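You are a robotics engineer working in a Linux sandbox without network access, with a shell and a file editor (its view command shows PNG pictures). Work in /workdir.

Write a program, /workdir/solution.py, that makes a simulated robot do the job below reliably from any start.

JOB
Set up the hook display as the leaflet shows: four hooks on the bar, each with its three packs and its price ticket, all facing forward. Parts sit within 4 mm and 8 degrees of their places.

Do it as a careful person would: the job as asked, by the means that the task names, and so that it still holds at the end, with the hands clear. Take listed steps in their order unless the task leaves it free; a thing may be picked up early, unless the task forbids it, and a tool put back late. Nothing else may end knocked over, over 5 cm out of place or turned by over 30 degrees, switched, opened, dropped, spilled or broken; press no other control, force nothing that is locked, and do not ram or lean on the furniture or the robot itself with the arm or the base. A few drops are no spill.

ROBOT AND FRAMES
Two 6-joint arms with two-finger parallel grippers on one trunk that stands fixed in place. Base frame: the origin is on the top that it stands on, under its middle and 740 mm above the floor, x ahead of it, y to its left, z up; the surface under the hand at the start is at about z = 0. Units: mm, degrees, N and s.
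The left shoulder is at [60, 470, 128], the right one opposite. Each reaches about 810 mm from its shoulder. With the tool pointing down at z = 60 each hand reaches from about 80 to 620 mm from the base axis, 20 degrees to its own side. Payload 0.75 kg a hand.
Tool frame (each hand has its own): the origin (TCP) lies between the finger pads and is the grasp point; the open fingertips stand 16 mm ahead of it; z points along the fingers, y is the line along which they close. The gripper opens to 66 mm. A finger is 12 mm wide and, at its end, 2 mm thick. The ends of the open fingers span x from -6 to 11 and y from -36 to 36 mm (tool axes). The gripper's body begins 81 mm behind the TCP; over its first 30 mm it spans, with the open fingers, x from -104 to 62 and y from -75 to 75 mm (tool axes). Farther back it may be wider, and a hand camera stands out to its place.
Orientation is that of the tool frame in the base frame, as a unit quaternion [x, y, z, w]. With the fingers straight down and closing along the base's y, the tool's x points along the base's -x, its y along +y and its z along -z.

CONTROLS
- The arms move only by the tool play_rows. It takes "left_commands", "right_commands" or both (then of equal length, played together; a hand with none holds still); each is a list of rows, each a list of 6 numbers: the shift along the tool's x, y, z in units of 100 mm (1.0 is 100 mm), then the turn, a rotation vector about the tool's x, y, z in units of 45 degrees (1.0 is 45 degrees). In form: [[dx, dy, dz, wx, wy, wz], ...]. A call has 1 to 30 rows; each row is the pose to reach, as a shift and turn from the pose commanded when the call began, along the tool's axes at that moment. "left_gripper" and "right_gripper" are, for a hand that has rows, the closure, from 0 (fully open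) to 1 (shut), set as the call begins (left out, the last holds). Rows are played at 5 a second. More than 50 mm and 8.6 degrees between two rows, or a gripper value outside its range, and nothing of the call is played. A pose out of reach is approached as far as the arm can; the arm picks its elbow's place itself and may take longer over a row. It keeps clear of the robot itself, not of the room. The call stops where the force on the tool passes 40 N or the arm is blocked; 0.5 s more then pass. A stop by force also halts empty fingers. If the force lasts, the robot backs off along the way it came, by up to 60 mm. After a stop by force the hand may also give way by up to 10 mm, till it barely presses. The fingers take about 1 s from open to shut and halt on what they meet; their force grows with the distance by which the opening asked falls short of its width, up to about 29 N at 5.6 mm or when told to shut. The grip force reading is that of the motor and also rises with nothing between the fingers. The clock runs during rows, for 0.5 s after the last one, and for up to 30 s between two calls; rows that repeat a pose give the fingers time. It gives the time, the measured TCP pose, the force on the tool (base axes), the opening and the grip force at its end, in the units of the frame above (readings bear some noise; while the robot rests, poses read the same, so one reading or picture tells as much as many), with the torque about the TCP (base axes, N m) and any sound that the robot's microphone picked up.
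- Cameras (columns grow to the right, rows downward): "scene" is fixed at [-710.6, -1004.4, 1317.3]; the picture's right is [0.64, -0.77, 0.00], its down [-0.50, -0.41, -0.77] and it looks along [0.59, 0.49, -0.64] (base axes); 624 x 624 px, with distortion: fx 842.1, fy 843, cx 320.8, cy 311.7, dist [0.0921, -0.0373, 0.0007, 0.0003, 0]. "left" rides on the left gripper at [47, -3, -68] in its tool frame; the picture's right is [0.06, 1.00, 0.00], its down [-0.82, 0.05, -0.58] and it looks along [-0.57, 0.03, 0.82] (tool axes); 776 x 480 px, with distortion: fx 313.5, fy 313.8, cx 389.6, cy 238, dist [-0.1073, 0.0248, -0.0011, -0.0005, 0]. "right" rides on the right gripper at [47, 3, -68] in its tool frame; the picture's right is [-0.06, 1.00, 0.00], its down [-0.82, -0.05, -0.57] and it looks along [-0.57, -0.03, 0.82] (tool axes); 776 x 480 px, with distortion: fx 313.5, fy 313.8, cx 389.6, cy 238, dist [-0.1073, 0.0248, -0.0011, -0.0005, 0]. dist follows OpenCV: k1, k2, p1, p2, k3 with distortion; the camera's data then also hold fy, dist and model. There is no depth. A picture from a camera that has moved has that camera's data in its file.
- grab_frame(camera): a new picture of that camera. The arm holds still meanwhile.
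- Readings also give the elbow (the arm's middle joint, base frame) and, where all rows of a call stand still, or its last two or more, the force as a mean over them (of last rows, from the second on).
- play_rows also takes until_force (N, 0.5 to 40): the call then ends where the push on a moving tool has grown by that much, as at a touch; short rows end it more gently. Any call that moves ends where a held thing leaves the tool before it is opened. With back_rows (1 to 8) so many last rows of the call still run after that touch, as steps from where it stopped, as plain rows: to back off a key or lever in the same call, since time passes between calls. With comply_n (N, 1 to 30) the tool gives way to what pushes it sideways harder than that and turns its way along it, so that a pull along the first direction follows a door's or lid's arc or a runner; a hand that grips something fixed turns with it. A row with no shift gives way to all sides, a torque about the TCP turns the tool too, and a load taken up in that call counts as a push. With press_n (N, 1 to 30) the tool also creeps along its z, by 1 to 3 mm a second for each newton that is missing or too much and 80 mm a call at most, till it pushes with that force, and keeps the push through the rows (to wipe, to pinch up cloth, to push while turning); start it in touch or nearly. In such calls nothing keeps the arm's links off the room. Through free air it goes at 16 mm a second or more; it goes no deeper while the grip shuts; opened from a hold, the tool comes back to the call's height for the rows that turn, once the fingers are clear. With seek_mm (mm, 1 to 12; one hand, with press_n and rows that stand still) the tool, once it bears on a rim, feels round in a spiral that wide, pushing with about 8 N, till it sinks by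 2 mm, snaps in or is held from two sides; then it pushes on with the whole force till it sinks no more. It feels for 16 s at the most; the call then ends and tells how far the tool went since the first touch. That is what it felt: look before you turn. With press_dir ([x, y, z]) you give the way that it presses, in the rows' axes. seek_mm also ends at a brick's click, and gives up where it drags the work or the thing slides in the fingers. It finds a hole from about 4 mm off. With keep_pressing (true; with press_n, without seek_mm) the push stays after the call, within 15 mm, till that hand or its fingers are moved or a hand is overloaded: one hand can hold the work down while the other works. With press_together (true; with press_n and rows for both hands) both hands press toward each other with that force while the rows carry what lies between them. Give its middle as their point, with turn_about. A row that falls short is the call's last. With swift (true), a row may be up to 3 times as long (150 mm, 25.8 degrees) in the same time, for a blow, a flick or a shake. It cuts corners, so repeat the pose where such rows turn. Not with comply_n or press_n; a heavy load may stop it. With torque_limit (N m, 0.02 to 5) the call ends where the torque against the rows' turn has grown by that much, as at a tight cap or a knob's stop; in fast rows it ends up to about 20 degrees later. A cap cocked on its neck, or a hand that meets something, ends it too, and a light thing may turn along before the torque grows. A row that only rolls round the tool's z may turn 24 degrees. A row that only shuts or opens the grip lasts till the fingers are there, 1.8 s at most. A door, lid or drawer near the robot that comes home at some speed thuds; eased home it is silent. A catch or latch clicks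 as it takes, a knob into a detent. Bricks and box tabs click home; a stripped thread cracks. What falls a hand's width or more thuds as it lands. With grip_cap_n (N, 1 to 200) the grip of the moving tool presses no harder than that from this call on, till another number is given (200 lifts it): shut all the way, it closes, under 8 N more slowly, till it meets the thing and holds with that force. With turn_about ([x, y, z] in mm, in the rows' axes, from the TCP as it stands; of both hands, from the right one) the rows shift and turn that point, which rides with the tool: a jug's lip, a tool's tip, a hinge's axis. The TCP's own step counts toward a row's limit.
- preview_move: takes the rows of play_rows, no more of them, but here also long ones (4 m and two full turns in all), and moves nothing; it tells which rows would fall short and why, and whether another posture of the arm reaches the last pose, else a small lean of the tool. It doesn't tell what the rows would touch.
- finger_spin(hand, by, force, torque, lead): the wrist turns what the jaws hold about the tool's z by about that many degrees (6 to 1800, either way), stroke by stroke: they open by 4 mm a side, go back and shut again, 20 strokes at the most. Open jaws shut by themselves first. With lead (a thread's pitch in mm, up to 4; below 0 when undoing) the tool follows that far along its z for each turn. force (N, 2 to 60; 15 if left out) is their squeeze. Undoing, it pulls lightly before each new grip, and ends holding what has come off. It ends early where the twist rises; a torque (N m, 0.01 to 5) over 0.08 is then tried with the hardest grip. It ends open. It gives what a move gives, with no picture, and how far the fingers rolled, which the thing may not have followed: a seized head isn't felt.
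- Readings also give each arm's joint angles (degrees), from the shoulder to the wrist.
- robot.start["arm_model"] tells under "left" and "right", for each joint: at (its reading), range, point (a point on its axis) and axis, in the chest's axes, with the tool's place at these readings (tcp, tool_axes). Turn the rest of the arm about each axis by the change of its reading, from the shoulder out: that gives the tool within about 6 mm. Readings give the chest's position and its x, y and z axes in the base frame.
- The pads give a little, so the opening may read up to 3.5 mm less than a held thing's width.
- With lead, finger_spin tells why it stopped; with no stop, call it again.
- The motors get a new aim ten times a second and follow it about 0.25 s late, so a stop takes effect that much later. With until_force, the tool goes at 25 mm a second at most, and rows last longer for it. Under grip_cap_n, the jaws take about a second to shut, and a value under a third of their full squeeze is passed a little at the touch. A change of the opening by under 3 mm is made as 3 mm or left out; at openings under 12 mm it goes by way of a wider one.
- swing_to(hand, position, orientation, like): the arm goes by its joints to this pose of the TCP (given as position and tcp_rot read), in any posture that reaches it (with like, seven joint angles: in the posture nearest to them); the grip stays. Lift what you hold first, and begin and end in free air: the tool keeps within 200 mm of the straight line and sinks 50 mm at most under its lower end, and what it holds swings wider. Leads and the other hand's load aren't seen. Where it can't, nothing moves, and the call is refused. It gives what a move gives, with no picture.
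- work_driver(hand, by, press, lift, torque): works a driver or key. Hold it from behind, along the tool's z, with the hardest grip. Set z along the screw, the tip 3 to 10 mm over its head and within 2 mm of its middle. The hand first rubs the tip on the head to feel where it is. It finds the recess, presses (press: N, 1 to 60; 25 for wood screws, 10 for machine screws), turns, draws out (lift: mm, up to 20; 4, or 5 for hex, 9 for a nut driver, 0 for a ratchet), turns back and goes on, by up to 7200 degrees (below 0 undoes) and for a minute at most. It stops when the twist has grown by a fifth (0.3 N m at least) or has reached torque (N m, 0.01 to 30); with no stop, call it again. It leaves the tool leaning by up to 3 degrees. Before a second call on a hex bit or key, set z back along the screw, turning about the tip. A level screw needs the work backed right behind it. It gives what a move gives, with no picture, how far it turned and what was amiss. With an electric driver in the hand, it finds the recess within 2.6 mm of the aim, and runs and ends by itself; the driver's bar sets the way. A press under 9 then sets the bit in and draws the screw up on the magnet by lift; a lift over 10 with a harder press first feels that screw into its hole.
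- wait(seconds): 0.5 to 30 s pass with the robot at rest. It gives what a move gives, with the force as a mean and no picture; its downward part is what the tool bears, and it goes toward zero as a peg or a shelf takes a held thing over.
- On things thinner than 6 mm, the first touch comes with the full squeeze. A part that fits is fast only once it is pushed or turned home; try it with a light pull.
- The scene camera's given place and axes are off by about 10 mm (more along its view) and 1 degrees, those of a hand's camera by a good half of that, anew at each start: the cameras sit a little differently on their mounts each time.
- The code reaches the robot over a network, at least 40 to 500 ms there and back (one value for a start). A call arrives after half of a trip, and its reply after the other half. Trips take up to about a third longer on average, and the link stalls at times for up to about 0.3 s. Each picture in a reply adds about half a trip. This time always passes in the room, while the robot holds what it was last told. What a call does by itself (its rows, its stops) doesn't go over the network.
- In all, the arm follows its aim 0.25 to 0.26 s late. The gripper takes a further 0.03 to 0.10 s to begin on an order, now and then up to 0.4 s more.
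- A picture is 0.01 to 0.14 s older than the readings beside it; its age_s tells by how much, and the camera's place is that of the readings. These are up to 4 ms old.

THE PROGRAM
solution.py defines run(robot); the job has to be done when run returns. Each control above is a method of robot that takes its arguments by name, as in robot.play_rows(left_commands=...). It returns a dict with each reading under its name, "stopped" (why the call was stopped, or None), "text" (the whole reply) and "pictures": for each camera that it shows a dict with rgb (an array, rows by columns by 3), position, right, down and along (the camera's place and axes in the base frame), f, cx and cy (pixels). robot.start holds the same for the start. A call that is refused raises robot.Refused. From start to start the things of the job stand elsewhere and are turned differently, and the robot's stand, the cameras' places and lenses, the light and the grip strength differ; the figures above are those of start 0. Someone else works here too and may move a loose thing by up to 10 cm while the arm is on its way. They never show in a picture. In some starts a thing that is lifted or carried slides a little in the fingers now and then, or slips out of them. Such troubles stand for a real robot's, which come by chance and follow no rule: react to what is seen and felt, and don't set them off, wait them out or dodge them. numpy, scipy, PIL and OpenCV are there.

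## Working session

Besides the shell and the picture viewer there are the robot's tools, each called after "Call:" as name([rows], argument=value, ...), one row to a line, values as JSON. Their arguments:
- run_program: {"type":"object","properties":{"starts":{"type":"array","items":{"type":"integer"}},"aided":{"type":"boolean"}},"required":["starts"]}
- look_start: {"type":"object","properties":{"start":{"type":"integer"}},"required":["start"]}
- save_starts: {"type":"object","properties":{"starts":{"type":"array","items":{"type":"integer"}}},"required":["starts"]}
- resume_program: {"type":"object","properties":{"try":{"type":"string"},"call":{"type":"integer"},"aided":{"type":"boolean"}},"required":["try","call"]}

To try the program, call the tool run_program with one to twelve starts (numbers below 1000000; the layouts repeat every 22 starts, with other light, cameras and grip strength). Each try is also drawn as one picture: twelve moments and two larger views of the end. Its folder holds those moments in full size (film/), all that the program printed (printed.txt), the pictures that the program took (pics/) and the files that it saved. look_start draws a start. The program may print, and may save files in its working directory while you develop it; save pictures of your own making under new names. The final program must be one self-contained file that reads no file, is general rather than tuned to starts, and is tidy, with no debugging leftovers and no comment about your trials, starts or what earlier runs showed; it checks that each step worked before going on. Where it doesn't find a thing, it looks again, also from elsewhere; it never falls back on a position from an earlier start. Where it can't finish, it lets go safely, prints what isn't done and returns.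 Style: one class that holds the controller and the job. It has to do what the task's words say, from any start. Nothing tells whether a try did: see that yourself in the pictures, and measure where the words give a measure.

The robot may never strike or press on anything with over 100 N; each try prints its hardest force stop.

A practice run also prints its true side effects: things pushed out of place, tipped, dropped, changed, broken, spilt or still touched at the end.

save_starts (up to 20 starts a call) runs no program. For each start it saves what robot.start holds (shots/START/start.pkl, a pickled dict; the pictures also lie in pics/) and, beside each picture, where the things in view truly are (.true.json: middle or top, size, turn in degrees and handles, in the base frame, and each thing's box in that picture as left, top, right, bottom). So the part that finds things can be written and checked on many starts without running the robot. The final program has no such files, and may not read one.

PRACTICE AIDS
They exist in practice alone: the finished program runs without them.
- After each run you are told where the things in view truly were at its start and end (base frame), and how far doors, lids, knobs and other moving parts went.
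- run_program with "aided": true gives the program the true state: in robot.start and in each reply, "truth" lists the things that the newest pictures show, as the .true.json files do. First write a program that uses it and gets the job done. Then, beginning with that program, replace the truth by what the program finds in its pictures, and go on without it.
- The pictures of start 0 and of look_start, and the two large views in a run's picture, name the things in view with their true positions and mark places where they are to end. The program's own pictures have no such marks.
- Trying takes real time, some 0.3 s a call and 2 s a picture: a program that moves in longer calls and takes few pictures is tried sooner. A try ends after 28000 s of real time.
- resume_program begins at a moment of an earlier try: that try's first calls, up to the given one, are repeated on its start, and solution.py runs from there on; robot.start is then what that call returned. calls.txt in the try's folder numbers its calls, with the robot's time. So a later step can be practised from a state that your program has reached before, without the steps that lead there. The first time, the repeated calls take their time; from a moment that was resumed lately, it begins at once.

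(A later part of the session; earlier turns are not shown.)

```bash
cd /workdir && ls && wc -l src/*.py && cat dev/build.sh && cat dev/stub.py
```

```text
__pycache__
core.py
crop.py
dev
old
pics
runs
shots
solution.py
src
src_v1
src_v2
src_v3
src_v4
start0
tmp
   277 src/a_geometry.py
   177 src/b_arm.py
   374 src/b_things.py
   385 src/c_vision.py
   414 src/d_bench.py
   237 src/e_plan.py
   765 src/f_job.py
  2629 total
#!/bin/bash
cd /workdir; cat src/*.py > core.py
import sys; sys.path.insert(0,'/workdir/dev')
from devjob import *
def run(robot):
    j=Dev(robot); core.print=lambda *a: j.log(*a) if str(a[0]).startswith('Setback') else print(str(a[0])[:100])
    try: j.run()
    except Exception as e:
        j.log(traceback.format_exc()); print('crash',e)
```

```bash
cd /workdir && cat src/a_geometry.py src/b_arm.py
```

```text
"""Sets up the hook display: four hooks on the bar, three packs on each, and the price tickets.

Units are mm, degrees and N. A pose is a 4 x 4 matrix. The frame of every part is the one it has
on the finished display: x away from the robot, y to the left, z up.
"""
import collections
import copy
import functools
import itertools
import math

import cv2
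import numpy as np
from scipy.sparse.csgraph import dijkstra
from scipy.spatial.transform import Rotation

X, Y, Z = np.eye(3)
JOINT_AXES = np.array([Z, Y, Y, Z, Y, Z])


# ---------------------------------------------------------------------------------------- poses

def unit(v):
    return v / (np.linalg.norm(v, axis=-1, keepdims=True) + 1e-12)


def turn(vector):
    """Rotation matrix of a rotation vector in degrees."""
    return cv2.Rodrigues(np.radians(np.asarray(vector, float)))[0]


def turn_of(matrix):
    """Rotation vector of a rotation matrix, in degrees."""
    return Rotation.from_matrix(matrix[:3, :3]).as_rotvec(degrees=True)


def pose(place=(0, 0, 0), rotation=None):
    out = np.eye(4)
    out[:3, 3] = place
    if rotation is not None:
        out[:3, :3] = rotation
    return out


def inverse(p):
    return pose(-p[:3, :3].T @ p[:3, 3], p[:3, :3].T)


def apply(p, points):
    return np.asarray(points, float) @ p[:3, :3].T + p[:3, 3]


def shifted(p, by):
    return pose(p[:3, 3] + by, p[:3, :3])


def nudged(p, step, pivot):
    """The pose shifted by step[:3] and turned by step[3:] about a pivot, all in outer axes."""
    rotation = turn(step[3:])
    return pose(rotation @ (p[:3, 3] - pivot) + pivot + step[:3], rotation @ p[:3, :3])


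def difference(a, b, point=(0, 0, 0)):
    """Shift of a point that rides on the pose, and turn, that lead from b to a."""
    return np.r_[apply(a, point) - apply(b, point), turn_of(a[:3, :3] @ b[:3, :3].T)]


def leverage(away):
    """How such a step moves what lies some way from its pivot."""
    return np.block([[np.eye(3), np.radians(np.cross(np.eye(3), away)).T], [np.zeros((3, 3)), np.eye(3)]])


def between(a, b, share):
    step = difference(b, a) * share
    return nudged(a, step, a[:3, 3])


def stepped(poses, spacing):
    """Poses along the straight lines through some poses, no farther apart than the spacing."""
    out = [poses[0]]
    for a, b in zip(poses, poses[1:]):
        count = int(np.linalg.norm(difference(b, a) * [1, 1, 1, 3, 3, 3]) / spacing) + 1
        out += [between(a, b, (k + 1) / count) for k in range(count)]
    return out


def angle(u, v):
    return np.degrees(np.arccos(np.clip(np.dot(unit(u), unit(v)), -1, 1)))


def wrap(degrees):
    return (degrees + 180) % 360 - 180


def bearing(v):
    return np.degrees(np.arctan2(v[1], v[0]))


def pointing(heading, tilt=0.0):
    """Tool axes with the camera looking toward a heading and the fingers leaning that way."""
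    return turn(Z * heading) @ turn(Y * -tilt) @ np.diag([-1.0, 1.0, -1.0])


# --------------------------------------------------------------------------------------- shapes

class Solid:
    """A convex solid between two polygons whose corners match."""

    def __init__(self, lower, upper, rounded=False):
        lower, upper = np.array(lower, float), np.array(upper, float)
        n = len(lower)
        self.corners = np.vstack([lower, upper])
        self.faces = [lower, upper] + [self.corners[[i, (i + 1) % n, (i + 1) % n + n, i + n]]
                                       for i in range(n)]
        planes = []
        for face in self.faces:
            normal = unit(np.cross(face, np.roll(face, -1, 0)).sum(0))
            normal *= np.sign(normal @ (face.mean(0) - self.corners.mean(0)))
            planes.append(np.r_[normal, -(face @ normal).max()])
        self.planes = np.array(planes)
        self.edges = []
        for i in range(n):
            j = (i + 1) % n
            self.edges += [(i, j, 0, 2 + i, False), (i + n, j + n, 1, 2 + i, False),
                           (j, j + n, 2 + i, 2 + j, rounded)]


def prism(outline, axis, low, high):
    """A polygon, given in the two other axes, drawn out along one axis."""
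    outline = np.array(outline, float)
    return Solid(np.insert(outline, axis, low, 1), np.insert(outline, axis, high, 1))


def block(x, y, z):
    return prism([(x[0], y[0]), (x[1], y[0]), (x[1], y[1]), (x[0], y[1])], 2, *z)


def rod(start, end, radius):
    start, end = np.array(start, float), np.array(end, float)
    along = unit(end - start)
    across = unit(np.cross(along, Y if abs(along[1]) < 0.9 else X))
    angles = (np.arange(12) + 0.5) * np.pi / 6
    ring = radius * (np.outer(np.cos(angles), across)
                     + np.outer(np.sin(angles), np.cross(along, across)))
    return Solid(start + ring, end + ring, rounded=True)


class Shape:
    """A union of solids, with points sampled along the edges that a camera can see."""

    def __init__(self, solids, spacing=1.0, may_graze=False):
        self.solids, self.spacing = solids, spacing
        self.may_graze = may_graze  # the table, or the top of another such shape where that is low
        self.corners = np.vstack([s.corners for s in solids])
        self.low, self.high = self.corners.min(0), self.corners.max(0)
        self.middle = (self.low + self.high) / 2
        self.radius = np.linalg.norm(self.high - self.middle)
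        most = max(len(s.planes) for s in solids)
        self.planes = np.array([np.vstack([s.planes] + [s.planes[:1]] * (most - len(s.planes)))
                                for s in solids], np.float32)
        rows = []
        for solid in solids:
            for i, j, one, other, rounded in solid.edges:
                a, b = solid.corners[i], solid.corners[j]
                n = int(np.linalg.norm(b - a) / spacing + 0.63)
                if n:
                    fixed = np.r_[unit(b - a), solid.planes[one, :3], solid.planes[other, :3], rounded]
                    rows.append(np.c_[a + np.outer((np.arange(n) + 0.5) / n, b - a),
                                      np.tile(fixed, (n, 1))])
        rows = np.vstack(rows)
        self.points, self.along = rows[:, :3], rows[:, 3:6]
        self.sides, self.rounded = rows[:, 6:12].reshape(-1, 2, 3), rows[:, 12] > 0
        self.rank = np.arange(len(rows)) * 0.6180339887 % 1
        filled = np.zeros(len(rows))
        across = np.cross(self.along, self.sides[:, 0])
        for a in (np.arange(24) + 0.5) * np.pi / 12:
            filled += self.distance(self.points + 0.1 * (np.cos(a) * self.sides[:, 0]
                                                         + np.sin(a) * across)) < 0
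        self.real = np.where(self.rounded, filled < 13, (filled != 12) & (filled < 24))
        self.probes = np.vstack([self.corners, self.points[self.real & (self.rank * 4 < spacing)]])

    def skin(self, count):
        """About so many points spread over the surface, and their normals."""
        triangles = [(face[0], a - face[0], b - face[0], plane[:3]) for solid in self.solids
                     for face, plane in zip(solid.faces, solid.planes) for a, b in zip(face[1:], face[2:])]
        corner, u, v, normals = np.array(triangles).transpose(1, 0, 2)
        areas = np.cumsum(np.linalg.norm(np.cross(u, v), axis=1))
        k = np.searchsorted(areas, (np.arange(count) + 0.5) / count * areas[-1])
        shares = np.outer(np.arange(count), [0.7548777, 0.5698403]) % 1
        shares = np.where(shares.sum(1, keepdims=True) > 1, 1 - shares, shares)
        points = corner[k] + u[k] * shares[:, :1] + v[k] * shares[:, 1:]
        outside = self.distance(points + 0.2 * normals[k]) > 0
        return points[outside], normals[k][outside]

    def distance(self, points):
        """A lower bound of the distance from the shape; below zero inside it."""
        points = np.asarray(points, np.float32)
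        return (self.planes[:, :, :3] @ points.T + self.planes[:, :, 3:]).max(1).min(0)

    def hides(self, eye, points, margin):
        """Which points lie behind the shape, grown by a margin, as seen from the eye."""
        start = (self.planes[:, :, :3] @ eye.astype(np.float32) + self.planes[:, :, 3] - margin)[:, :, None]
        rate = self.planes[:, :, :3] @ (points - eye).astype(np.float32).T
        with np.errstate(divide='ignore', invalid='ignore'):
            at = -start / rate
        enter = np.where(rate < 0, at, 0).max(1)
        leave = np.where(rate >= 0, at, 1).min(1)
        return (np.maximum(enter, 0) < np.minimum(leave, 1)).any(0)


def gap(a, at_a, b, at_b, enough):
    """A lower bound of the distance between two placed shapes, or enough if it is more."""
    relative = inverse(at_b) @ at_a
    for probes, shape in ((apply(relative, a.probes), b), (apply(inverse(relative), b.probes), a)):
        reach = max(enough, 0)
        near = ((probes > shape.low - reach) & (probes < shape.high + reach)).all(1)
        if near.any():
            enough = min(enough, float(shape.distance(probes[near]).min()))
    return enough


def grounded(shape, rotation):
    """The pose of a shape, so turned, that touches the table."""
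    return pose(Z * -(shape.corners @ rotation[2]).min(), rotation)


def lowest(placed):
    """The height of the lowest corner of some (shape, pose) pairs."""
    return min((shape.corners @ at[2, :3]).min() + at[2, 3] for shape, at in placed)


class Body:
    """A shape at a pose. With a spread (mm and degrees, base axes) a fit may move it."""

    def __init__(self, shape, at):
        self.shape, self.pose = shape, at
        self.pivot = shape.middle
        self.anchor, self.spread = at, None

    @property
    def middle(self):
        return apply(self.pose, self.shape.middle)

    def loosen(self, spread, anchor=None):
        self.anchor = self.pose if anchor is None else anchor
        self.spread = np.array(spread, float)
        return self


class Room:
    """The table and some bodies on it, as things to keep clear of."""

    def __init__(self, bodies):
        self.bodies = [(body.shape, body.pose, body) for body in bodies]
        corners = [apply(body.pose, body.shape.corners) for body in bodies]
        self.low = np.reshape([c.min(0) for c in corners], (-1, 3))
        self.high = np.reshape([c.max(0) for c in corners], (-1, 3))

    def gaps(self, placed, enough):
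        """Yields (distance, body) for all that is nearer than enough; None stands for the table."""
        for shape, at in placed:
            corners = apply(at, shape.corners)
            low, high = corners.min(0), corners.max(0)
            height = 4 * low[2] + 6 if shape.may_graze else low[2]
            if height < enough:
                yield height, None
            for k in np.flatnonzero(((low - enough < self.high) & (high + enough > self.low)).all(1)):
                grazing = shape.may_graze and self.bodies[k][0].may_graze and low[2] < 22
                distance = gap(shape, shifted(at, Z * 6) if grazing else at, *self.bodies[k][:2], enough)
                if distance < enough:
                    yield distance, self.bodies[k][2]

    def clearance(self, placed, enough):
        return min((distance for distance, _ in self.gaps(placed, enough)), default=enough)

    def clear(self, placed, needed):
        return next(self.gaps(placed, needed), None) is None


# ----------------------------------------------------------------------------------------- arms

class Estimate:
    """Unknown numbers that are learnt from linear measurements (a Kalman filter)."""

    def __init__(self, value, spread):
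        self.value, self.doubt = np.array(value, float), np.diag(np.square(spread, dtype=float))

    def learn(self, slopes, measured, noise):
        gain = np.linalg.solve(slopes @ self.doubt @ slopes.T + noise, slopes @ self.doubt).T
        self.value = self.value + gain @ (measured - slopes @ self.value)
        self.doubt = self.doubt - gain @ slopes @ self.doubt


def camera_pose(picture):
    """The pose of a hand's camera, turned so that its picture is upright."""
    axes = np.array([picture['right'], picture['down'], picture['along']]).T * [-1, -1, 1]
    return pose(picture['position'], Rotation.from_matrix(axes).as_matrix())


class Arm:
    """What is known of one arm: kinematics, errors of its readings, friction, camera and load.

    Its joints are waist, shoulder, elbow, forearm roll, wrist pitch and wrist roll.
    """

    def __init__(self, name, start):
        model = start['arm_model'][name]
        chest = np.array(start['chest position'])
        self.name = name
        self.shoulder, elbow, wrist = np.array(model['point'])[[1, 3, 5]] + chest
        self.side = np.sign(self.shoulder[1])
        self.upper, self.fore = np.linalg.norm(elbow - self.shoulder), np.linalg.norm(wrist - elbow)
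        self.hand = np.linalg.norm(model['tcp'] + chest - wrist)
        self.note(start)
        crook = self.angles[1] - model['at'][1]
        self.limits = (np.array(model['range'], float)[[0, 1, 3, 4, 5, 6]] + [11, -11]
                       + np.array([0, crook, -crook, 0, 0, 0])[:, None])
        self.limits[1, 1] += 8
        self.limits[2, 0], self.limits[4, 0] = 15, 14
        self.errors = Estimate(np.zeros(21), [1, 1, 1.5, 3, 3, 3, 0.5, 0.5, 0.5,
                                              3, 3, 3, 0.6, 0.6, 0.6, 7, 7, 3, 0.3, 0.3, 0.3])
        self.residue = np.zeros(6), np.zeros(6)
        self.lag = Estimate(np.r_[np.zeros(6), 0, 1, 0.5, 0.5, 0.2, 0, 0.28, 0.18, 0.4, 0.1, 0.1, 0.27,
                                  0, 0.44, 0, 0.1, 0, 0, np.zeros(6)],
                            np.repeat([0.15, 0.2, 0.08, 0.05, 0], 6))
        self.lose_aim()
        self.stated_mount = inverse(self.read) @ camera_pose(start['pictures'][name])
        self.mount = self.stated_mount
        self.parked = self.joints(pose((260, self.side * 480, 330), pointing(0, 10)))
        self.away = False  # from that parking place
        self.view = None  # its latest picture
        self.load, self.grip = None, None  # the part that it holds, and how

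    def note(self, reply):
        self.read = pose(reply[self.name + '_position'],
                         Rotation.from_quat(reply[self.name + '_tcp_rot']).as_matrix())
        self.width = reply[self.name + '_gripper_width']

    def joints(self, tool):
        """Joint angles with the elbow up and the wrist bent down; out of reach, a straight arm."""
        wrist = tool[:3, 3] - tool[:3, 2] * self.hand - self.shoulder
        cosine = (wrist @ wrist - self.upper ** 2 - self.fore ** 2) / (2 * self.upper * self.fore)
        bend = math.acos(min(max(cosine, -1), 1))
        waist = math.atan2(wrist[1], wrist[0])
        lean = (math.atan2(math.hypot(wrist[0], wrist[1]), wrist[2])
                - math.atan2(self.fore * math.sin(bend), self.upper + self.fore * math.cos(bend)))
        cw, sw, cp, sp = math.cos(waist), math.sin(waist), math.cos(lean + bend), math.sin(lean + bend)
        local = np.array([[cp * cw, cp * sw, -sp], [-sw, cw, 0], [sp * cw, sp * sw, cp]]) @ tool[:3, :3]
        return np.degrees([waist, lean, bend, math.atan2(local[1, 2], local[0, 2]),
                           math.acos(min(max(local[2, 2], -1), 1)), math.atan2(local[2, 1], -local[2, 0])])

    def frames(self, joints):
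        """The pose of each link, at its near end, and that of the tool."""
        frames, at = [], pose(self.shoulder)
        for axis, by, length in zip(JOINT_AXES, joints, (0, self.upper, self.fore, 0, self.hand, 0)):
            frames.append(at @ pose(rotation=turn(axis * by)))
            at = shifted(frames[-1], frames[-1][:3, 2] * length)
        return np.array(frames)

    def slack(self, joints):
        """Degrees to the nearest end of a joint's range."""
        return min((joints - self.limits[:, 0]).min(), (self.limits[:, 1] - joints).min())

    def levers(self, joints):
        """How the tool moves for a degree of each joint, and a measure of each joint's load."""
        frames = self.frames(joints)
        points, axes = frames[:, :3, 3], np.einsum('kij,kj->ki', frames[:, :3, :3], JOINT_AXES)
        masses = np.array([(points[1] + points[2]) / 2, (points[2] + points[4]) / 2, (points[4] + points[5]) / 2])
        carried = np.array([[1, 1, 1], [1, 1, 1], [0, 1, 1], [0, 0, 1], [0, 0, 1], [0, 0, 0]])
        moments = np.cross(carried @ masses - carried.sum(1)[:, None] * points, -Z)
        return (np.vstack([np.radians(np.cross(axes, points[5] - points)).T, axes.T]),
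                (moments * axes).sum(1) / [800, 800, 400, 100, 100, 100])

    def error_slopes(self, read):
        """How joint offsets, sag, and offsets of tool and base would move the tool."""
        levers, loads = self.levers(self.joints(read))
        return np.hstack([levers, (levers * loads)[:, [1, 2, 4]], np.kron(np.eye(2), read[:3, :3]),
                          leverage(read[:3, 3] - self.shoulder)])

    def error(self, read):
        joints, rest = self.residue
        fading = np.exp(-np.sum((self.joints(read) - joints) ** 2) / (2 * 35 ** 2))
        return self.error_slopes(read) @ self.errors.value + rest * fading

    def truly(self, read):
        return nudged(read, self.error(read), read[:3, 3])

    def reading_for(self, tool):
        read = tool
        for _ in range(3):
            read = nudged(tool, -self.error(read), tool[:3, 3])
        return read

    @property
    def tool(self):
        return self.truly(self.read)

    @property
    def angles(self):
        return self.joints(self.read)

    def calibrate(self, tool, doubt):
        """Learns from the tool's true pose, as a picture showed it."""
        slopes, measured = self.error_slopes(self.read), difference(tool, self.read)
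        self.errors.learn(slopes, measured, 4 * doubt + np.diag([0.8] * 3 + [0.15] * 3) ** 2)
        self.residue = self.angles, measured - slopes @ self.errors.value

    def lag_slopes(self, joints, ways):
        """Terms of the angle between each joint and its command after a move these ways: offset,
        sag, friction, and friction under load."""
        loads = self.levers(joints)[1]
        return np.hstack([np.diag(term) for term in (np.ones(6), loads, -ways, -ways * abs(loads))])

    def command(self, joints, ways):
        """The pose to command so that the joints, in spite of sag and friction, get there."""
        return self.frames(joints - self.lag_slopes(joints, ways) @ self.lag.value[:-6])[5]

    def learn_lag(self, ways):
        """Learns those terms from where a move ended, and the error of the commanded pose as tracked here."""
        joints = self.angles
        levers, surprise = self.levers(joints)[0], difference(self.command(joints, ways), self.aim)
        slopes = np.hstack([levers @ self.lag_slopes(joints, ways), leverage(self.read[:3, 3] - self.aim_pivot)])
        rounding = np.diag([0.3] * 3 + [0.06] * 3) ** 2
        stray = levers.T @ np.linalg.solve(levers @ levers.T + 20 * rounding, surprise)
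        noise = np.where(ways != 0, 0.18, 0.8) ** 2 * (1 + (stray / 0.5) ** 2)
        self.lag.doubt[:6, :6] += np.eye(6) * 0.02 ** 2
        self.lag.learn(slopes, slopes @ self.lag.value + surprise, levers * noise @ levers.T + rounding)
        self.aim = nudged(self.aim, self.lag.value[-6:], self.aim_pivot)
        self.lag.value[-6:] = 0

    def lose_aim(self):
        """Guesses the commanded pose anew, as at the start or after a call was cut short."""
        self.aim_pivot = self.read[:3, 3]
        self.lag.doubt[-6:], self.lag.doubt[:, -6:] = 0, 0
        self.lag.doubt[-6:, -6:] = np.diag([4, 4, 5, 0.7, 0.7, 0.5]) ** 2
        self.aim = self.command(self.angles, np.zeros(6))

    def reach(self, tool, slack=-1.0):
        """The joint readings that bring the tool truly to a pose, or None."""
        joints = self.joints(self.reading_for(tool))
        return joints if self.slack(joints) >= slack else None

    def links(self, tool, width):
        """The shapes of the fingers and of the hand, then of the four links behind it, with their poses."""
        return hand(tool, width) + list(zip((WRIST, CUFF, FOREARM, UPPER_ARM), self.frames(self.joints(tool))[4:0:-1]))

    def laden(self, joints):
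        """The same at some joint readings, with the fingers as they are now, led by the load."""
        tool = self.truly(self.frames(joints)[5])
        load = [(self.load.shape, tool @ inverse(self.grip.tool))] if self.load else []
        return load + self.links(tool, self.width)

    def bodies(self):
        return [Body(*link) for link in self.laden(self.angles)]
```

```bash
cd /workdir && cat src/b_things.py
```

```text
# --------------------------------------------------------------------------------------- things

COLOURS = ('green', 'blue', 'red', 'yellow')  # from left to right on the leaflet
NOTCHES = (135, 45, -45, -135)  # along the bar, from its middle
PACK_SIZES = {'green': (50, 104), 'blue': (46, 124), 'red': (44, 134), 'yellow': (48, 114)}
HUES = {  # middle and span of the hue; least saturation where it is vivid, and where it has a sheen
    'green': (83, 23, 0.33, 0.24), 'blue': (214, 15, 0.23, 0.19),
    'red': (4, 16, 0.33, 0.24), 'yellow': (44, 10, 0.55, 0.3)}
PACK_PLACES = (17, 45, 73)  # of each pack's middle, in front of its hook's plate
HALF_TURN = pose(rotation=turn(Z * 180))
TOLERANCE = (4, 8)  # mm and degrees
BAR_TOP = 205.0
FIRM = 2  # grips that cost less than this are good enough to fit a part
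HEADROOM = 150.0  # no loose thing is as tall as this
HANG = 21.3  # from the middle of the prong down to the carton that hangs on it
PLATE = 8.2  # from the middle of a hook's head to its front
PRONG = np.array([(-PLATE, 0, -17.2), (-96.7, 0, -14.3), (-108.3, 0, -9.6)])  # root, bend and tip


def on_prong(ahead):
    """The middle of the prong, so far in front of the plate."""
    return PRONG[0] + unit(PRONG[1] - PRONG[0]) * ahead


def stand_shape():
    """Origin: on the table under the middle of the bar."""
    top = BAR_TOP
    solids = [prism([(-5, 173), (5, 173), (5, top - 3), (2.5, top), (-2.5, top), (-5, top - 3)], 1, -190.5, 190.5),
              block((13, 18), (-190.5, 190.5), (2.5, 182.4))]
    for s in (1, -1):
        solids += [block((-9.7, 20), (s * 190.5, s * 205.5), (2.5, 208.1)),
                   block((-135.5, 35.4), (s * 183, s * 213.6), (0, 2.5))]
        solids += [prism([(y + s * 16.9, top), (y + s * 24, top), (y + s * 21.5, top + 4.9),
                          (y + s * 19.4, top + 4.9)], 0, -5, 5) for y in NOTCHES]
    return Shape(solids, 1.0, may_graze=True)


def rail_shape():
    solids = [block((-5, 5), (-120.5, 120.5), (43, 71.8))]
    for s in (1, -1):
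        solids += [block((-7.7, 7.7), (s * 120.5, s * 129.6), (2.5, 78)),
                   block((-30.3, 30.3), (s * 112.8, s * 137.1), (0, 2.5))]
    return Shape(solids, 1.5, may_graze=True)


def leaflet_shape():
    """Origin: the middle of its lower edge. Only its front is used to find it."""
    shape = Shape([prism([(0, 2), (190, 0), (152, 264)], 1, -215, 215)], 1.5)
    shape.real &= shape.points @ (264, 0, -152) < 1
    return shape


def hook_shape():
    """Origin: the middle of the seat that rests on the bar."""
    wide = (-15, 15)
    return Shape([block((-PLATE, -5.5), wide, (-30, 0)),
                  prism([(5.5, 0), (PLATE, 0), (PLATE, -16.2), (7.3, -16.2), (5.5, -13.7)], 1, *wide),
                  block((-PLATE, -2), wide, (0, 16)), block((2, PLATE), wide, (0, 16)),
                  block((-2, 2), (10.7, 15), (0, 16)), block((-2, 2), (-15, -10.7), (0, 16)),
                  block((-2, 2), (-10.7, 10.7), (0, 2)),
                  rod(PRONG[0], PRONG[1] - X / 2, 2.5), rod(PRONG[1], PRONG[2], 2.5)], 0.7)


def pack_shape(width, height):
    """Origin: the middle of the carton's top, where the tab with the hole stands."""
    solids = [block((-13, 13), (-width / 2, width / 2), (32.3 - height, 0)), block((-1, 1), (-8, 8), (0, 6))]
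    for s in (1, -1):
        solids += [block((-1, 1), (s * 8, s * (width / 2 - 2)), (0, 32.3)),
                   prism([(0, 25), (s * 8, 17), (s * 8, 32.3), (0, 32.3)], 0, -1, 1)]
    return Shape(solids, 0.8)


def ticket_shape():
    """Origin: the middle of the card's lower edge, where the stem begins."""
    return Shape([block((-1.5, 1.5), (-31, 31), (0, 33)), block((-1.5, 1.5), (-10, 10), (-13, 0))], 0.7)


def finger_shape(side):
    """One finger in tool axes, with its pad at y = 0."""
    rings = np.array([[(-2.5, 0, 16), (7.5, 0, 16), (7.5, 1.5, 16), (-2.5, 1.5, 16)],
                      [(-14.8, 3.4, -18.5), (14.1, 3.8, -18.5), (14.4, 16.9, -18.5), (-14.8, 16.9, -18.5)],
                      [(-28, 6, -54), (28, 5, -54), (28, 26, -54), (-28, 26, -54)],
                      [(-24, 6, -81), (24, 5, -81), (24, 28, -81), (-24, 28, -81)]]) * [1, side, 1]
    shape = Shape([Solid(a, b) for a, b in zip(rings, rings[1:])], 0.5, may_graze=True)
    shape.real &= shape.points[:, 2] > -17
    return shape


def fingers(width):
    return [(FINGERS[side], pose(Y * side * width / 2)) for side in (1, -1)]


def hand(tool, width):
    return [(shape, tool @ at) for shape, at in fingers(width)] + [(HAND, tool)]


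STAND, HOOK = stand_shape(), hook_shape()
RACK = Shape([block((-50, 50), (-85, 85), (0, 15.7))], 1, may_graze=True)
FIXTURES = {  # each with the place, from the stand, near which it is looked for, and how widely
    'rail': (rail_shape(), (50, 385, 0), 6), 'rack': (RACK, (5, -365, 0), 6),
    'leaflet': (leaflet_shape(), (85, -410, 0), 18)}
RACK_SOCKETS = [(x, y, 17) for x in (-28, 28) for y in (-48, 48)]
TABLE = np.array([(-500, -650), (300, 650)])  # its corners, from the stand
DISPLAY = Shape([block((-112, 10), (-162, 162), (60, 225))], 4)  # the space that hooks and packs will fill
WALL = Shape([block((300, 340), (-900, 900), (0, 700))], 50)
MAST = Shape([rod((-10, 0, 0), (-10, 0, 95), 58), rod((0, 0, 80), (-170, 0, 640), 42)], 6)
SOCKET = Shape([rod((0, 0, 0), (0, 0, 14), 112), rod((0, 0, 0), (0, 0, 170), 74),
                block((-190, 0), (-70, 70), (0, 60))], 6)
SELF_GUARD = Shape([rod((0, 0, 0), (0, 0, 90), 118)], 6)  # where the robot does not let its own hand go
NEIGHBOURS = Shape([block((-420, 300), y, (0, z)) for y, z in (((655, 700), 45), ((695, 1100), 130),
                                                               ((-800, -655), 30), ((-1100, -800), 300))], 25)
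FINGERTIP = np.array([2.5, 0, 16])  # its middle, in tool axes
FINGERS = {side: finger_shape(side) for side in (1, -1)}
YOKE = Shape([block((-26, 26), (-77, 77), (-108, -80))], 4)
HAND = Shape(YOKE.solids + [block((-40, 38), (-28, 28), (-100, -81)), block((36, 66), (-15, 15), (-96, -63)),
                            block((-107, -36), (-26, 26), (-146, -96)), block((-41, 22), (-28, 28), (-140, -100))], 4)
SPINE = Shape([block((-3, 3), (-3, 3), (-200, 10))], 4)  # the hand's middle line
WRIST = Shape([block((-41, 19), (-30, 30), (22, 62)), block((-20, 20), (-32, 32), (-26, 22))], 4)
CUFF = Shape([block((-23, 23), (-43, 27), (-113, -42)), block((-22, 22), (-28, 28), (-42, 20))], 4)
FOREARM = Shape([block((-18, 18), (-18, 18), (40, 187)), block((-32, 32), (-42, 42), (-30, 40))], 4)
UPPER_ARM = Shape([rod((0, 0, 140), (0, 0, 320), 42)], 8)


class Grip:
    """A way to hold a part: the tool's pose in the part's frame, and the width between the pads.
    Fingers that meet the part askew may turn it square as they close, which gives the other pose."""

    def __init__(self, tip, axes, width, cost, skew=(0, 0, 0), hold=None, shares=None):
        self.hold, self.shares = hold, shares  # what it was made from, unless it is a usual one
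        self.tool = pose(tip - axes @ FINGERTIP, axes)
        self.other = nudged(self.tool, np.r_[0, 0, 0, skew], tip)
        self.skew, self.cost = np.linalg.norm(skew), cost
        slant = math.radians(min(self.skew, 60))
        self.width = width / math.cos(slant) + 14 * math.tan(slant)
        self.opening = min(self.width + (22 if cost < FIRM else 13), 66)
        self.least = max(width - 4.5, 0.3 * width)  # below this reading the fingers are empty

    def suits(self, other):
        """Whether one hand can hold the part in this way while the other holds it in that."""
        room = Room([Body(*link) for link in hand(shifted(self.tool, Z * 1000), self.opening)])
        return room.clear(hand(shifted(other.tool, Z * 1000), other.opening), 9)

    def closed(self, miss, width):
        """The grip as it is once the fingers, which missed their aim a little, have shut to a width."""
        grip = copy.copy(self)
        if width < (self.least + self.width) / 2:
            grip.tool, grip.other = self.other, self.tool
        grip.tool, grip.width = grip.tool @ inverse(pose(miss[:3, 3] * [1, 0, 1], turn(turn_of(miss) * Y))), width
        return grip

    def slid(self, width):
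        """The grip once the part has slid so far that the fingers hold a narrower piece of it."""
        grip = copy.copy(self)
        grip.width, grip.least, grip.cost = width, max(width - 3, 0.3 * width), FIRM
        return grip


def fan(centre, depth, closing, width, cost, angles, straight=-Z):
    """Grips that close along one axis and come from several directions, the camera either side."""
    grips = []
    for a, side in itertools.product(angles, (1, -1)):
        approach = turn(closing * -a) @ straight
        axes = np.array([np.cross(closing * side, approach), closing * side, approach]).T
        grips.append(Grip(centre + approach * depth, axes, width, cost + 0.2 * (side < 0) + min(abs(a - 10), 90) / 60))
    return grips


class Hold(collections.namedtuple('Hold', 'low high normal width skew')):
    """Two opposite faces, or a rod along x if there is no normal, that fingers can pinch: the box
    where their tips may be, and how far askew they may come."""

    def grip(self, shares, axes):
        closing = axes[:, 1]
        if self.normal is None:
            tip, normal = self.low + (self.high - self.low) * shares[0] + 4 * axes[:, 2], unit(closing * [0, 1, 1])
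        else:
            tip, normal = self.low + np.subtract(self.high, self.low) * shares, self.normal * np.sign(closing @ self.normal)
        skew = angle(closing, normal)
        return Grip(tip, axes, self.width, FIRM + 0.5 + skew / 20, unit(np.cross(closing, normal)) * skew, self, shares)


class Kind:
    """A kind of part: its looks, the ways it rests (the usual first) and the ways to hold it, the point
    of it that matters in fitting it, and the play (mm and degrees) that it has once it is fitted."""

    def __init__(self, name, colour, shape, rests, grips, holds, *, squeezes, point, play):
        self.name, self.colour, self.shape, self.holds = name, colour, shape, holds
        self.squeezes, self.point, self.play = squeezes, np.array(point, float), np.array(play)
        self.rests = np.array([grounded(shape, turn(Y * pitch) @ turn(X * roll)) for roll, pitch in rests])
        self.skin, self.normals = shape.skin(500)
        self.printed = np.zeros(len(self.skin), bool)
        real = np.flatnonzero(shape.real)
        self.sample = real[np.argsort(shape.rank[real])[:300 if colour is None else 130]]
        room = Room([Body(shape, pose(Z * 1000))])
        self.grips = [grip for grip in grips if room.clear(hand(shifted(grip.tool, Z * 1000), grip.opening), 4)]
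        self.firm = [grip for grip in self.grips if grip.cost < FIRM]

    def squeeze(self, grip):
        """How hard the fingers may press: one force for a thin wall, one for anything else."""
        return self.squeezes[bool(grip.width > 6)]

    def __str__(self):
        return ' '.join(filter(None, (self.colour, self.name)))


def hook_kind():
    around = range(-180, 180, 15)
    grips = (fan((0, 0, 12), 5.5, Y, 30, 0, range(-20, 56, 5)) + fan((0, 0, 5), 3, Y, 30, 0.5, around)
             + fan((0, 0, 6), 5, X, 2 * PLATE, 1, around))
    for a in range(0, 360, 30):
        grips += fan(on_prong(30), 6, turn(X * a) @ Y, 5.2, 2.5, (-30, 0, 30), turn(X * a) @ -Z)
    holds = [Hold((-3, 0, -9), (3, 0, 9), Y, 30, 14), Hold((0, -7, -9), (0, 7, 9), X, 2 * PLATE, 40),
             Hold(on_prong(12), PRONG[1], None, 5.2, 55), Hold(PRONG[1], PRONG[1:].mean(0), None, 5.2, 45)]
    return Kind('hook', None, HOOK, [(0, -8.7), (0, 0), (90, 0), (-90, 0), (180, -13), (0, 48), (0, 90)], grips, holds,
                squeezes=(200, 200), point=(0, 0, -12), play=(0.5, 2, 0.2, 0.3, 0.8, 1))


def pack_kind(colour):
    width, height = PACK_SIZES[colour]
    around, half = range(-120, 121, 15), width / 2
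    grips = (fan((0, 0, -6), 8, Y, width, 0.3, range(-40, 41, 5)) + fan((0, 0, -16), 6, Y, width, 0, around)
             + fan((0, 0, -14), 8, X, 26, 1, around))
    for side in (1, -1):
        grips += fan((0, side * (half - 9), 26), 7, X, 2, 3, range(-60, 61, 15))
        grips += fan((0, side * (half - 10), -16), 6, X, 26, 1.2, [side * a for a in range(45, 121, 15)])
    holds = [Hold((0, 9 - half, 8), (0, half - 9, 25), X, 2, 52), Hold((-5, 0, 42 - height), (5, 0, -9), Y, width, 12),
             Hold((0, 13 - half, 42 - height), (0, half - 13, -9), X, 26, 25)]
    kind = Kind('pack', colour, pack_shape(width, height), [(0, 0), (0, 90), (90, 0)], grips, holds,
                squeezes=(18, 12), point=Z * HANG, play=(3, 2, 0.6, 2, 0.6, 2))
    kind.printed = (abs(kind.normals[:, 0]) > 0.9) & (kind.skin[:, 2] < 0)
    return kind


def ticket_kind(colour):
    grips = [grip for y in (0, -17, 17) for grip in fan((0, y, 22), 8, X, 3, abs(y) / 40, range(-60, 61, 10))]
    for y, side, a in itertools.product((-22, 22), (1, -1), range(-60, 61, 15)):
        depth = (1.3 - 5 * abs(math.sin(math.radians(a)))) / math.cos(math.radians(a))
        grips += fan((0, y, 16.5), depth, Z, 33, 3 + abs(a) / 40, [a], X * side)
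    for side in (1, -1):
        grips += fan((0, side * 21, 13), 6, X, 3, 2.5, range(side * 90, side * 226, side * 15))
    holds = [Hold((0, -24, 6), (0, 24, 27), X, 3, 15)]
    kind = Kind('ticket', colour, ticket_shape(), [(0, 90), (0, 0), (90, 0), (180, 0)], grips, holds,
                squeezes=(200, 7), point=(0, 0, -13), play=(0.6, 1.5, 0.4, 0.6, 2, 2))
    kind.printed = (abs(kind.normals[:, 0]) > 0.9) & (kind.skin[:, 2] > 0)
    return kind


HOOKS = hook_kind()
PACKS = {colour: pack_kind(colour) for colour in COLOURS}
TICKETS = {colour: ticket_kind(colour) for colour in COLOURS}
COUNTS = {HOOKS: 4, **{kind: 3 for kind in PACKS.values()}, **{kind: 1 for kind in TICKETS.values()}}


class Part(Body):
    """A hook, pack or ticket."""

    def __init__(self, kind, at):
        super().__init__(kind.shape, at)
        self.kind = kind
        self.slot = None  # its place on the display, once it is there
        self.front = 0.0  # evidence that the printed front is where its pose says
        self.nearest = np.inf  # distance of the picture that its pose comes from
        self.seen = -1  # number of the last picture that showed it
        self.doubt_left = 1.0  # falls as pictures bear it out
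        self.reachable = False  # known to stay within reach while the display fills
        self.grips = []  # those found for where it is now, beyond the usual ones
        self.snags = []  # grips that failed there
        self.looks, self.moves, self.searches, self.failures = 0, 0, 0, 0

    def surroundings(self):
        """Some points just off its surface."""
        return apply(self.pose, (self.kind.skin + 2 * self.kind.normals)[::len(self.kind.skin) // 12])

    def leave(self, slot):
        """Notes that it was put down, in a slot or on the table."""
        self.slot, self.nearest, self.reachable = slot, np.inf, False
        self.grips, self.snags, self.searches = [], [], 0
        self.moves += 1
        if slot:
            slot.part = self
            slot.sightings.clear()

    def question(self):
        """Has it looked at again before it is believed."""
        self.doubt_left, self.looks = 0.5, 0

    def misgiving(self, grip):
        """What a grip costs for being like those that failed."""
        return sum(3 * max((np.sum(grip.tool[:3, :3] * snag.tool[:3, :3]) - 1) / 2, 0) ** 8 for snag in self.snags)

    @property
    def placed(self):
        return self.slot is not None and self.slot.kind is self.kind and self.pose[0, 0] > 0

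    @property
    def trusted(self):
        return self.doubt_left < 0.25 or self.looks > 4

    @property
    def unsure(self):
        return not self.trusted or self.kind.colour is not None and self.front < 0.6 and self.looks < 4


class Slot:
    """A place on the display. Those of packs and tickets belong to that of a hook."""

    def __init__(self, kind, place, name, hook=None):
        self.kind, self.name, self.hook = kind, name, hook
        self.place = np.array(place, float)  # for a hook on the table, else on the hook
        self.part = None
        self.sightings = collections.deque(maxlen=5)  # the part's poses in the latest good pictures
        self.failures, self.adjustments = 0, 0

    @property
    def filled(self):
        return self.part is not None and self.part.placed

    @property
    def nominal(self):
        return pose(self.place + (self.hook.place if self.hook else 0))

    def rest(self):
        """The pose in which its part comes to rest, on its hook as that now hangs."""
        if self.hook is None:
            return pose(self.place + (-0.4, 0, 0), turn(Y * -1.9))
        at = (self.hook.part.pose if self.hook.part else self.hook.rest()) @ pose(self.place)
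        return pose(np.r_[self.nominal[0, 3], at[1:3, 3]]) if self.kind.name == 'pack' else at

    def way(self):
        """The poses that a part passes on its way in."""
        if self.hook is None:
            return [pose(self.place + step) for step in ((-24, 0, 25), (-0.5, 0, 22), (0, 0, 0))]
        if self.kind.name == 'ticket':
            return [self.rest() @ pose(Z * rise) for rise in (30, 18, 0)]
        tip, bend = apply(self.hook.part.pose if self.hook.part else self.hook.rest(), [PRONG[2], PRONG[1]])
        end = self.rest()[:3, 3]
        return [pose(point) for point in (tip - (20, 0, 13), tip - Z * 13, bend - Z * 14, end + Z * 6, end + Z * 2)]

    def record(self, at):
        """Notes a pose in which its part was seen. One unlike those before calls for more looks."""
        self.sightings.append(at)
        if np.linalg.norm((difference(at, self.nominal, self.kind.shape.middle) - self.error())[:3]) > 3.5:
            self.part.question()

    def error(self):
        """Shift and turn of its part from where it belongs, as the latest pictures agree on it."""
        return np.median([difference(at, self.nominal, self.kind.shape.middle)
                          for at in self.sightings or [self.part.pose]], axis=0)

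    @property
    def done(self):
        return self.filled and (np.linalg.norm(self.error().reshape(2, 3), axis=1) < TOLERANCE).all()

    def astray(self, covered):
        """Whether its part should be set right. Until it is covered by what comes after it, that
        is so when it is near the limits; a hook has to leave most of the tolerance to its packs."""
        error = self.error()
        if self.kind is HOOKS:
            return error[2] > 1 or not covered and abs(error[1]) > 1.1
        if self.kind.name == 'pack':
            foremost = self.place[0] <= on_prong(PACK_PLACES[-1])[0]
            return abs(error[0]) > (2.7 if covered or foremost else 1.7) or abs(error[5]) > TOLERANCE[1] - 1
        return error[2] > 3 or np.linalg.norm(error[3:]) > TOLERANCE[1] - 0.5


def display_slots(origin):
    """All places in the leaflet's steps: hooks, three rounds of packs, tickets."""
    hooks = [Slot(HOOKS, origin + (0, y, BAR_TOP), f'hook {k + 1}') for k, y in enumerate(NOTCHES)]
    steps = [[Slot(PACKS[colour], on_prong(ahead) - Z * HANG, f'{colour} pack {k + 1}', hook)
              for colour, hook in zip(COLOURS, hooks)] for k, ahead in enumerate(PACK_PLACES)]
    tickets = [Slot(TICKETS[colour], (0, 0, 16), f'{colour} ticket', hook) for colour, hook in zip(COLOURS, hooks)]
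    return [hooks] + steps + [tickets]
```

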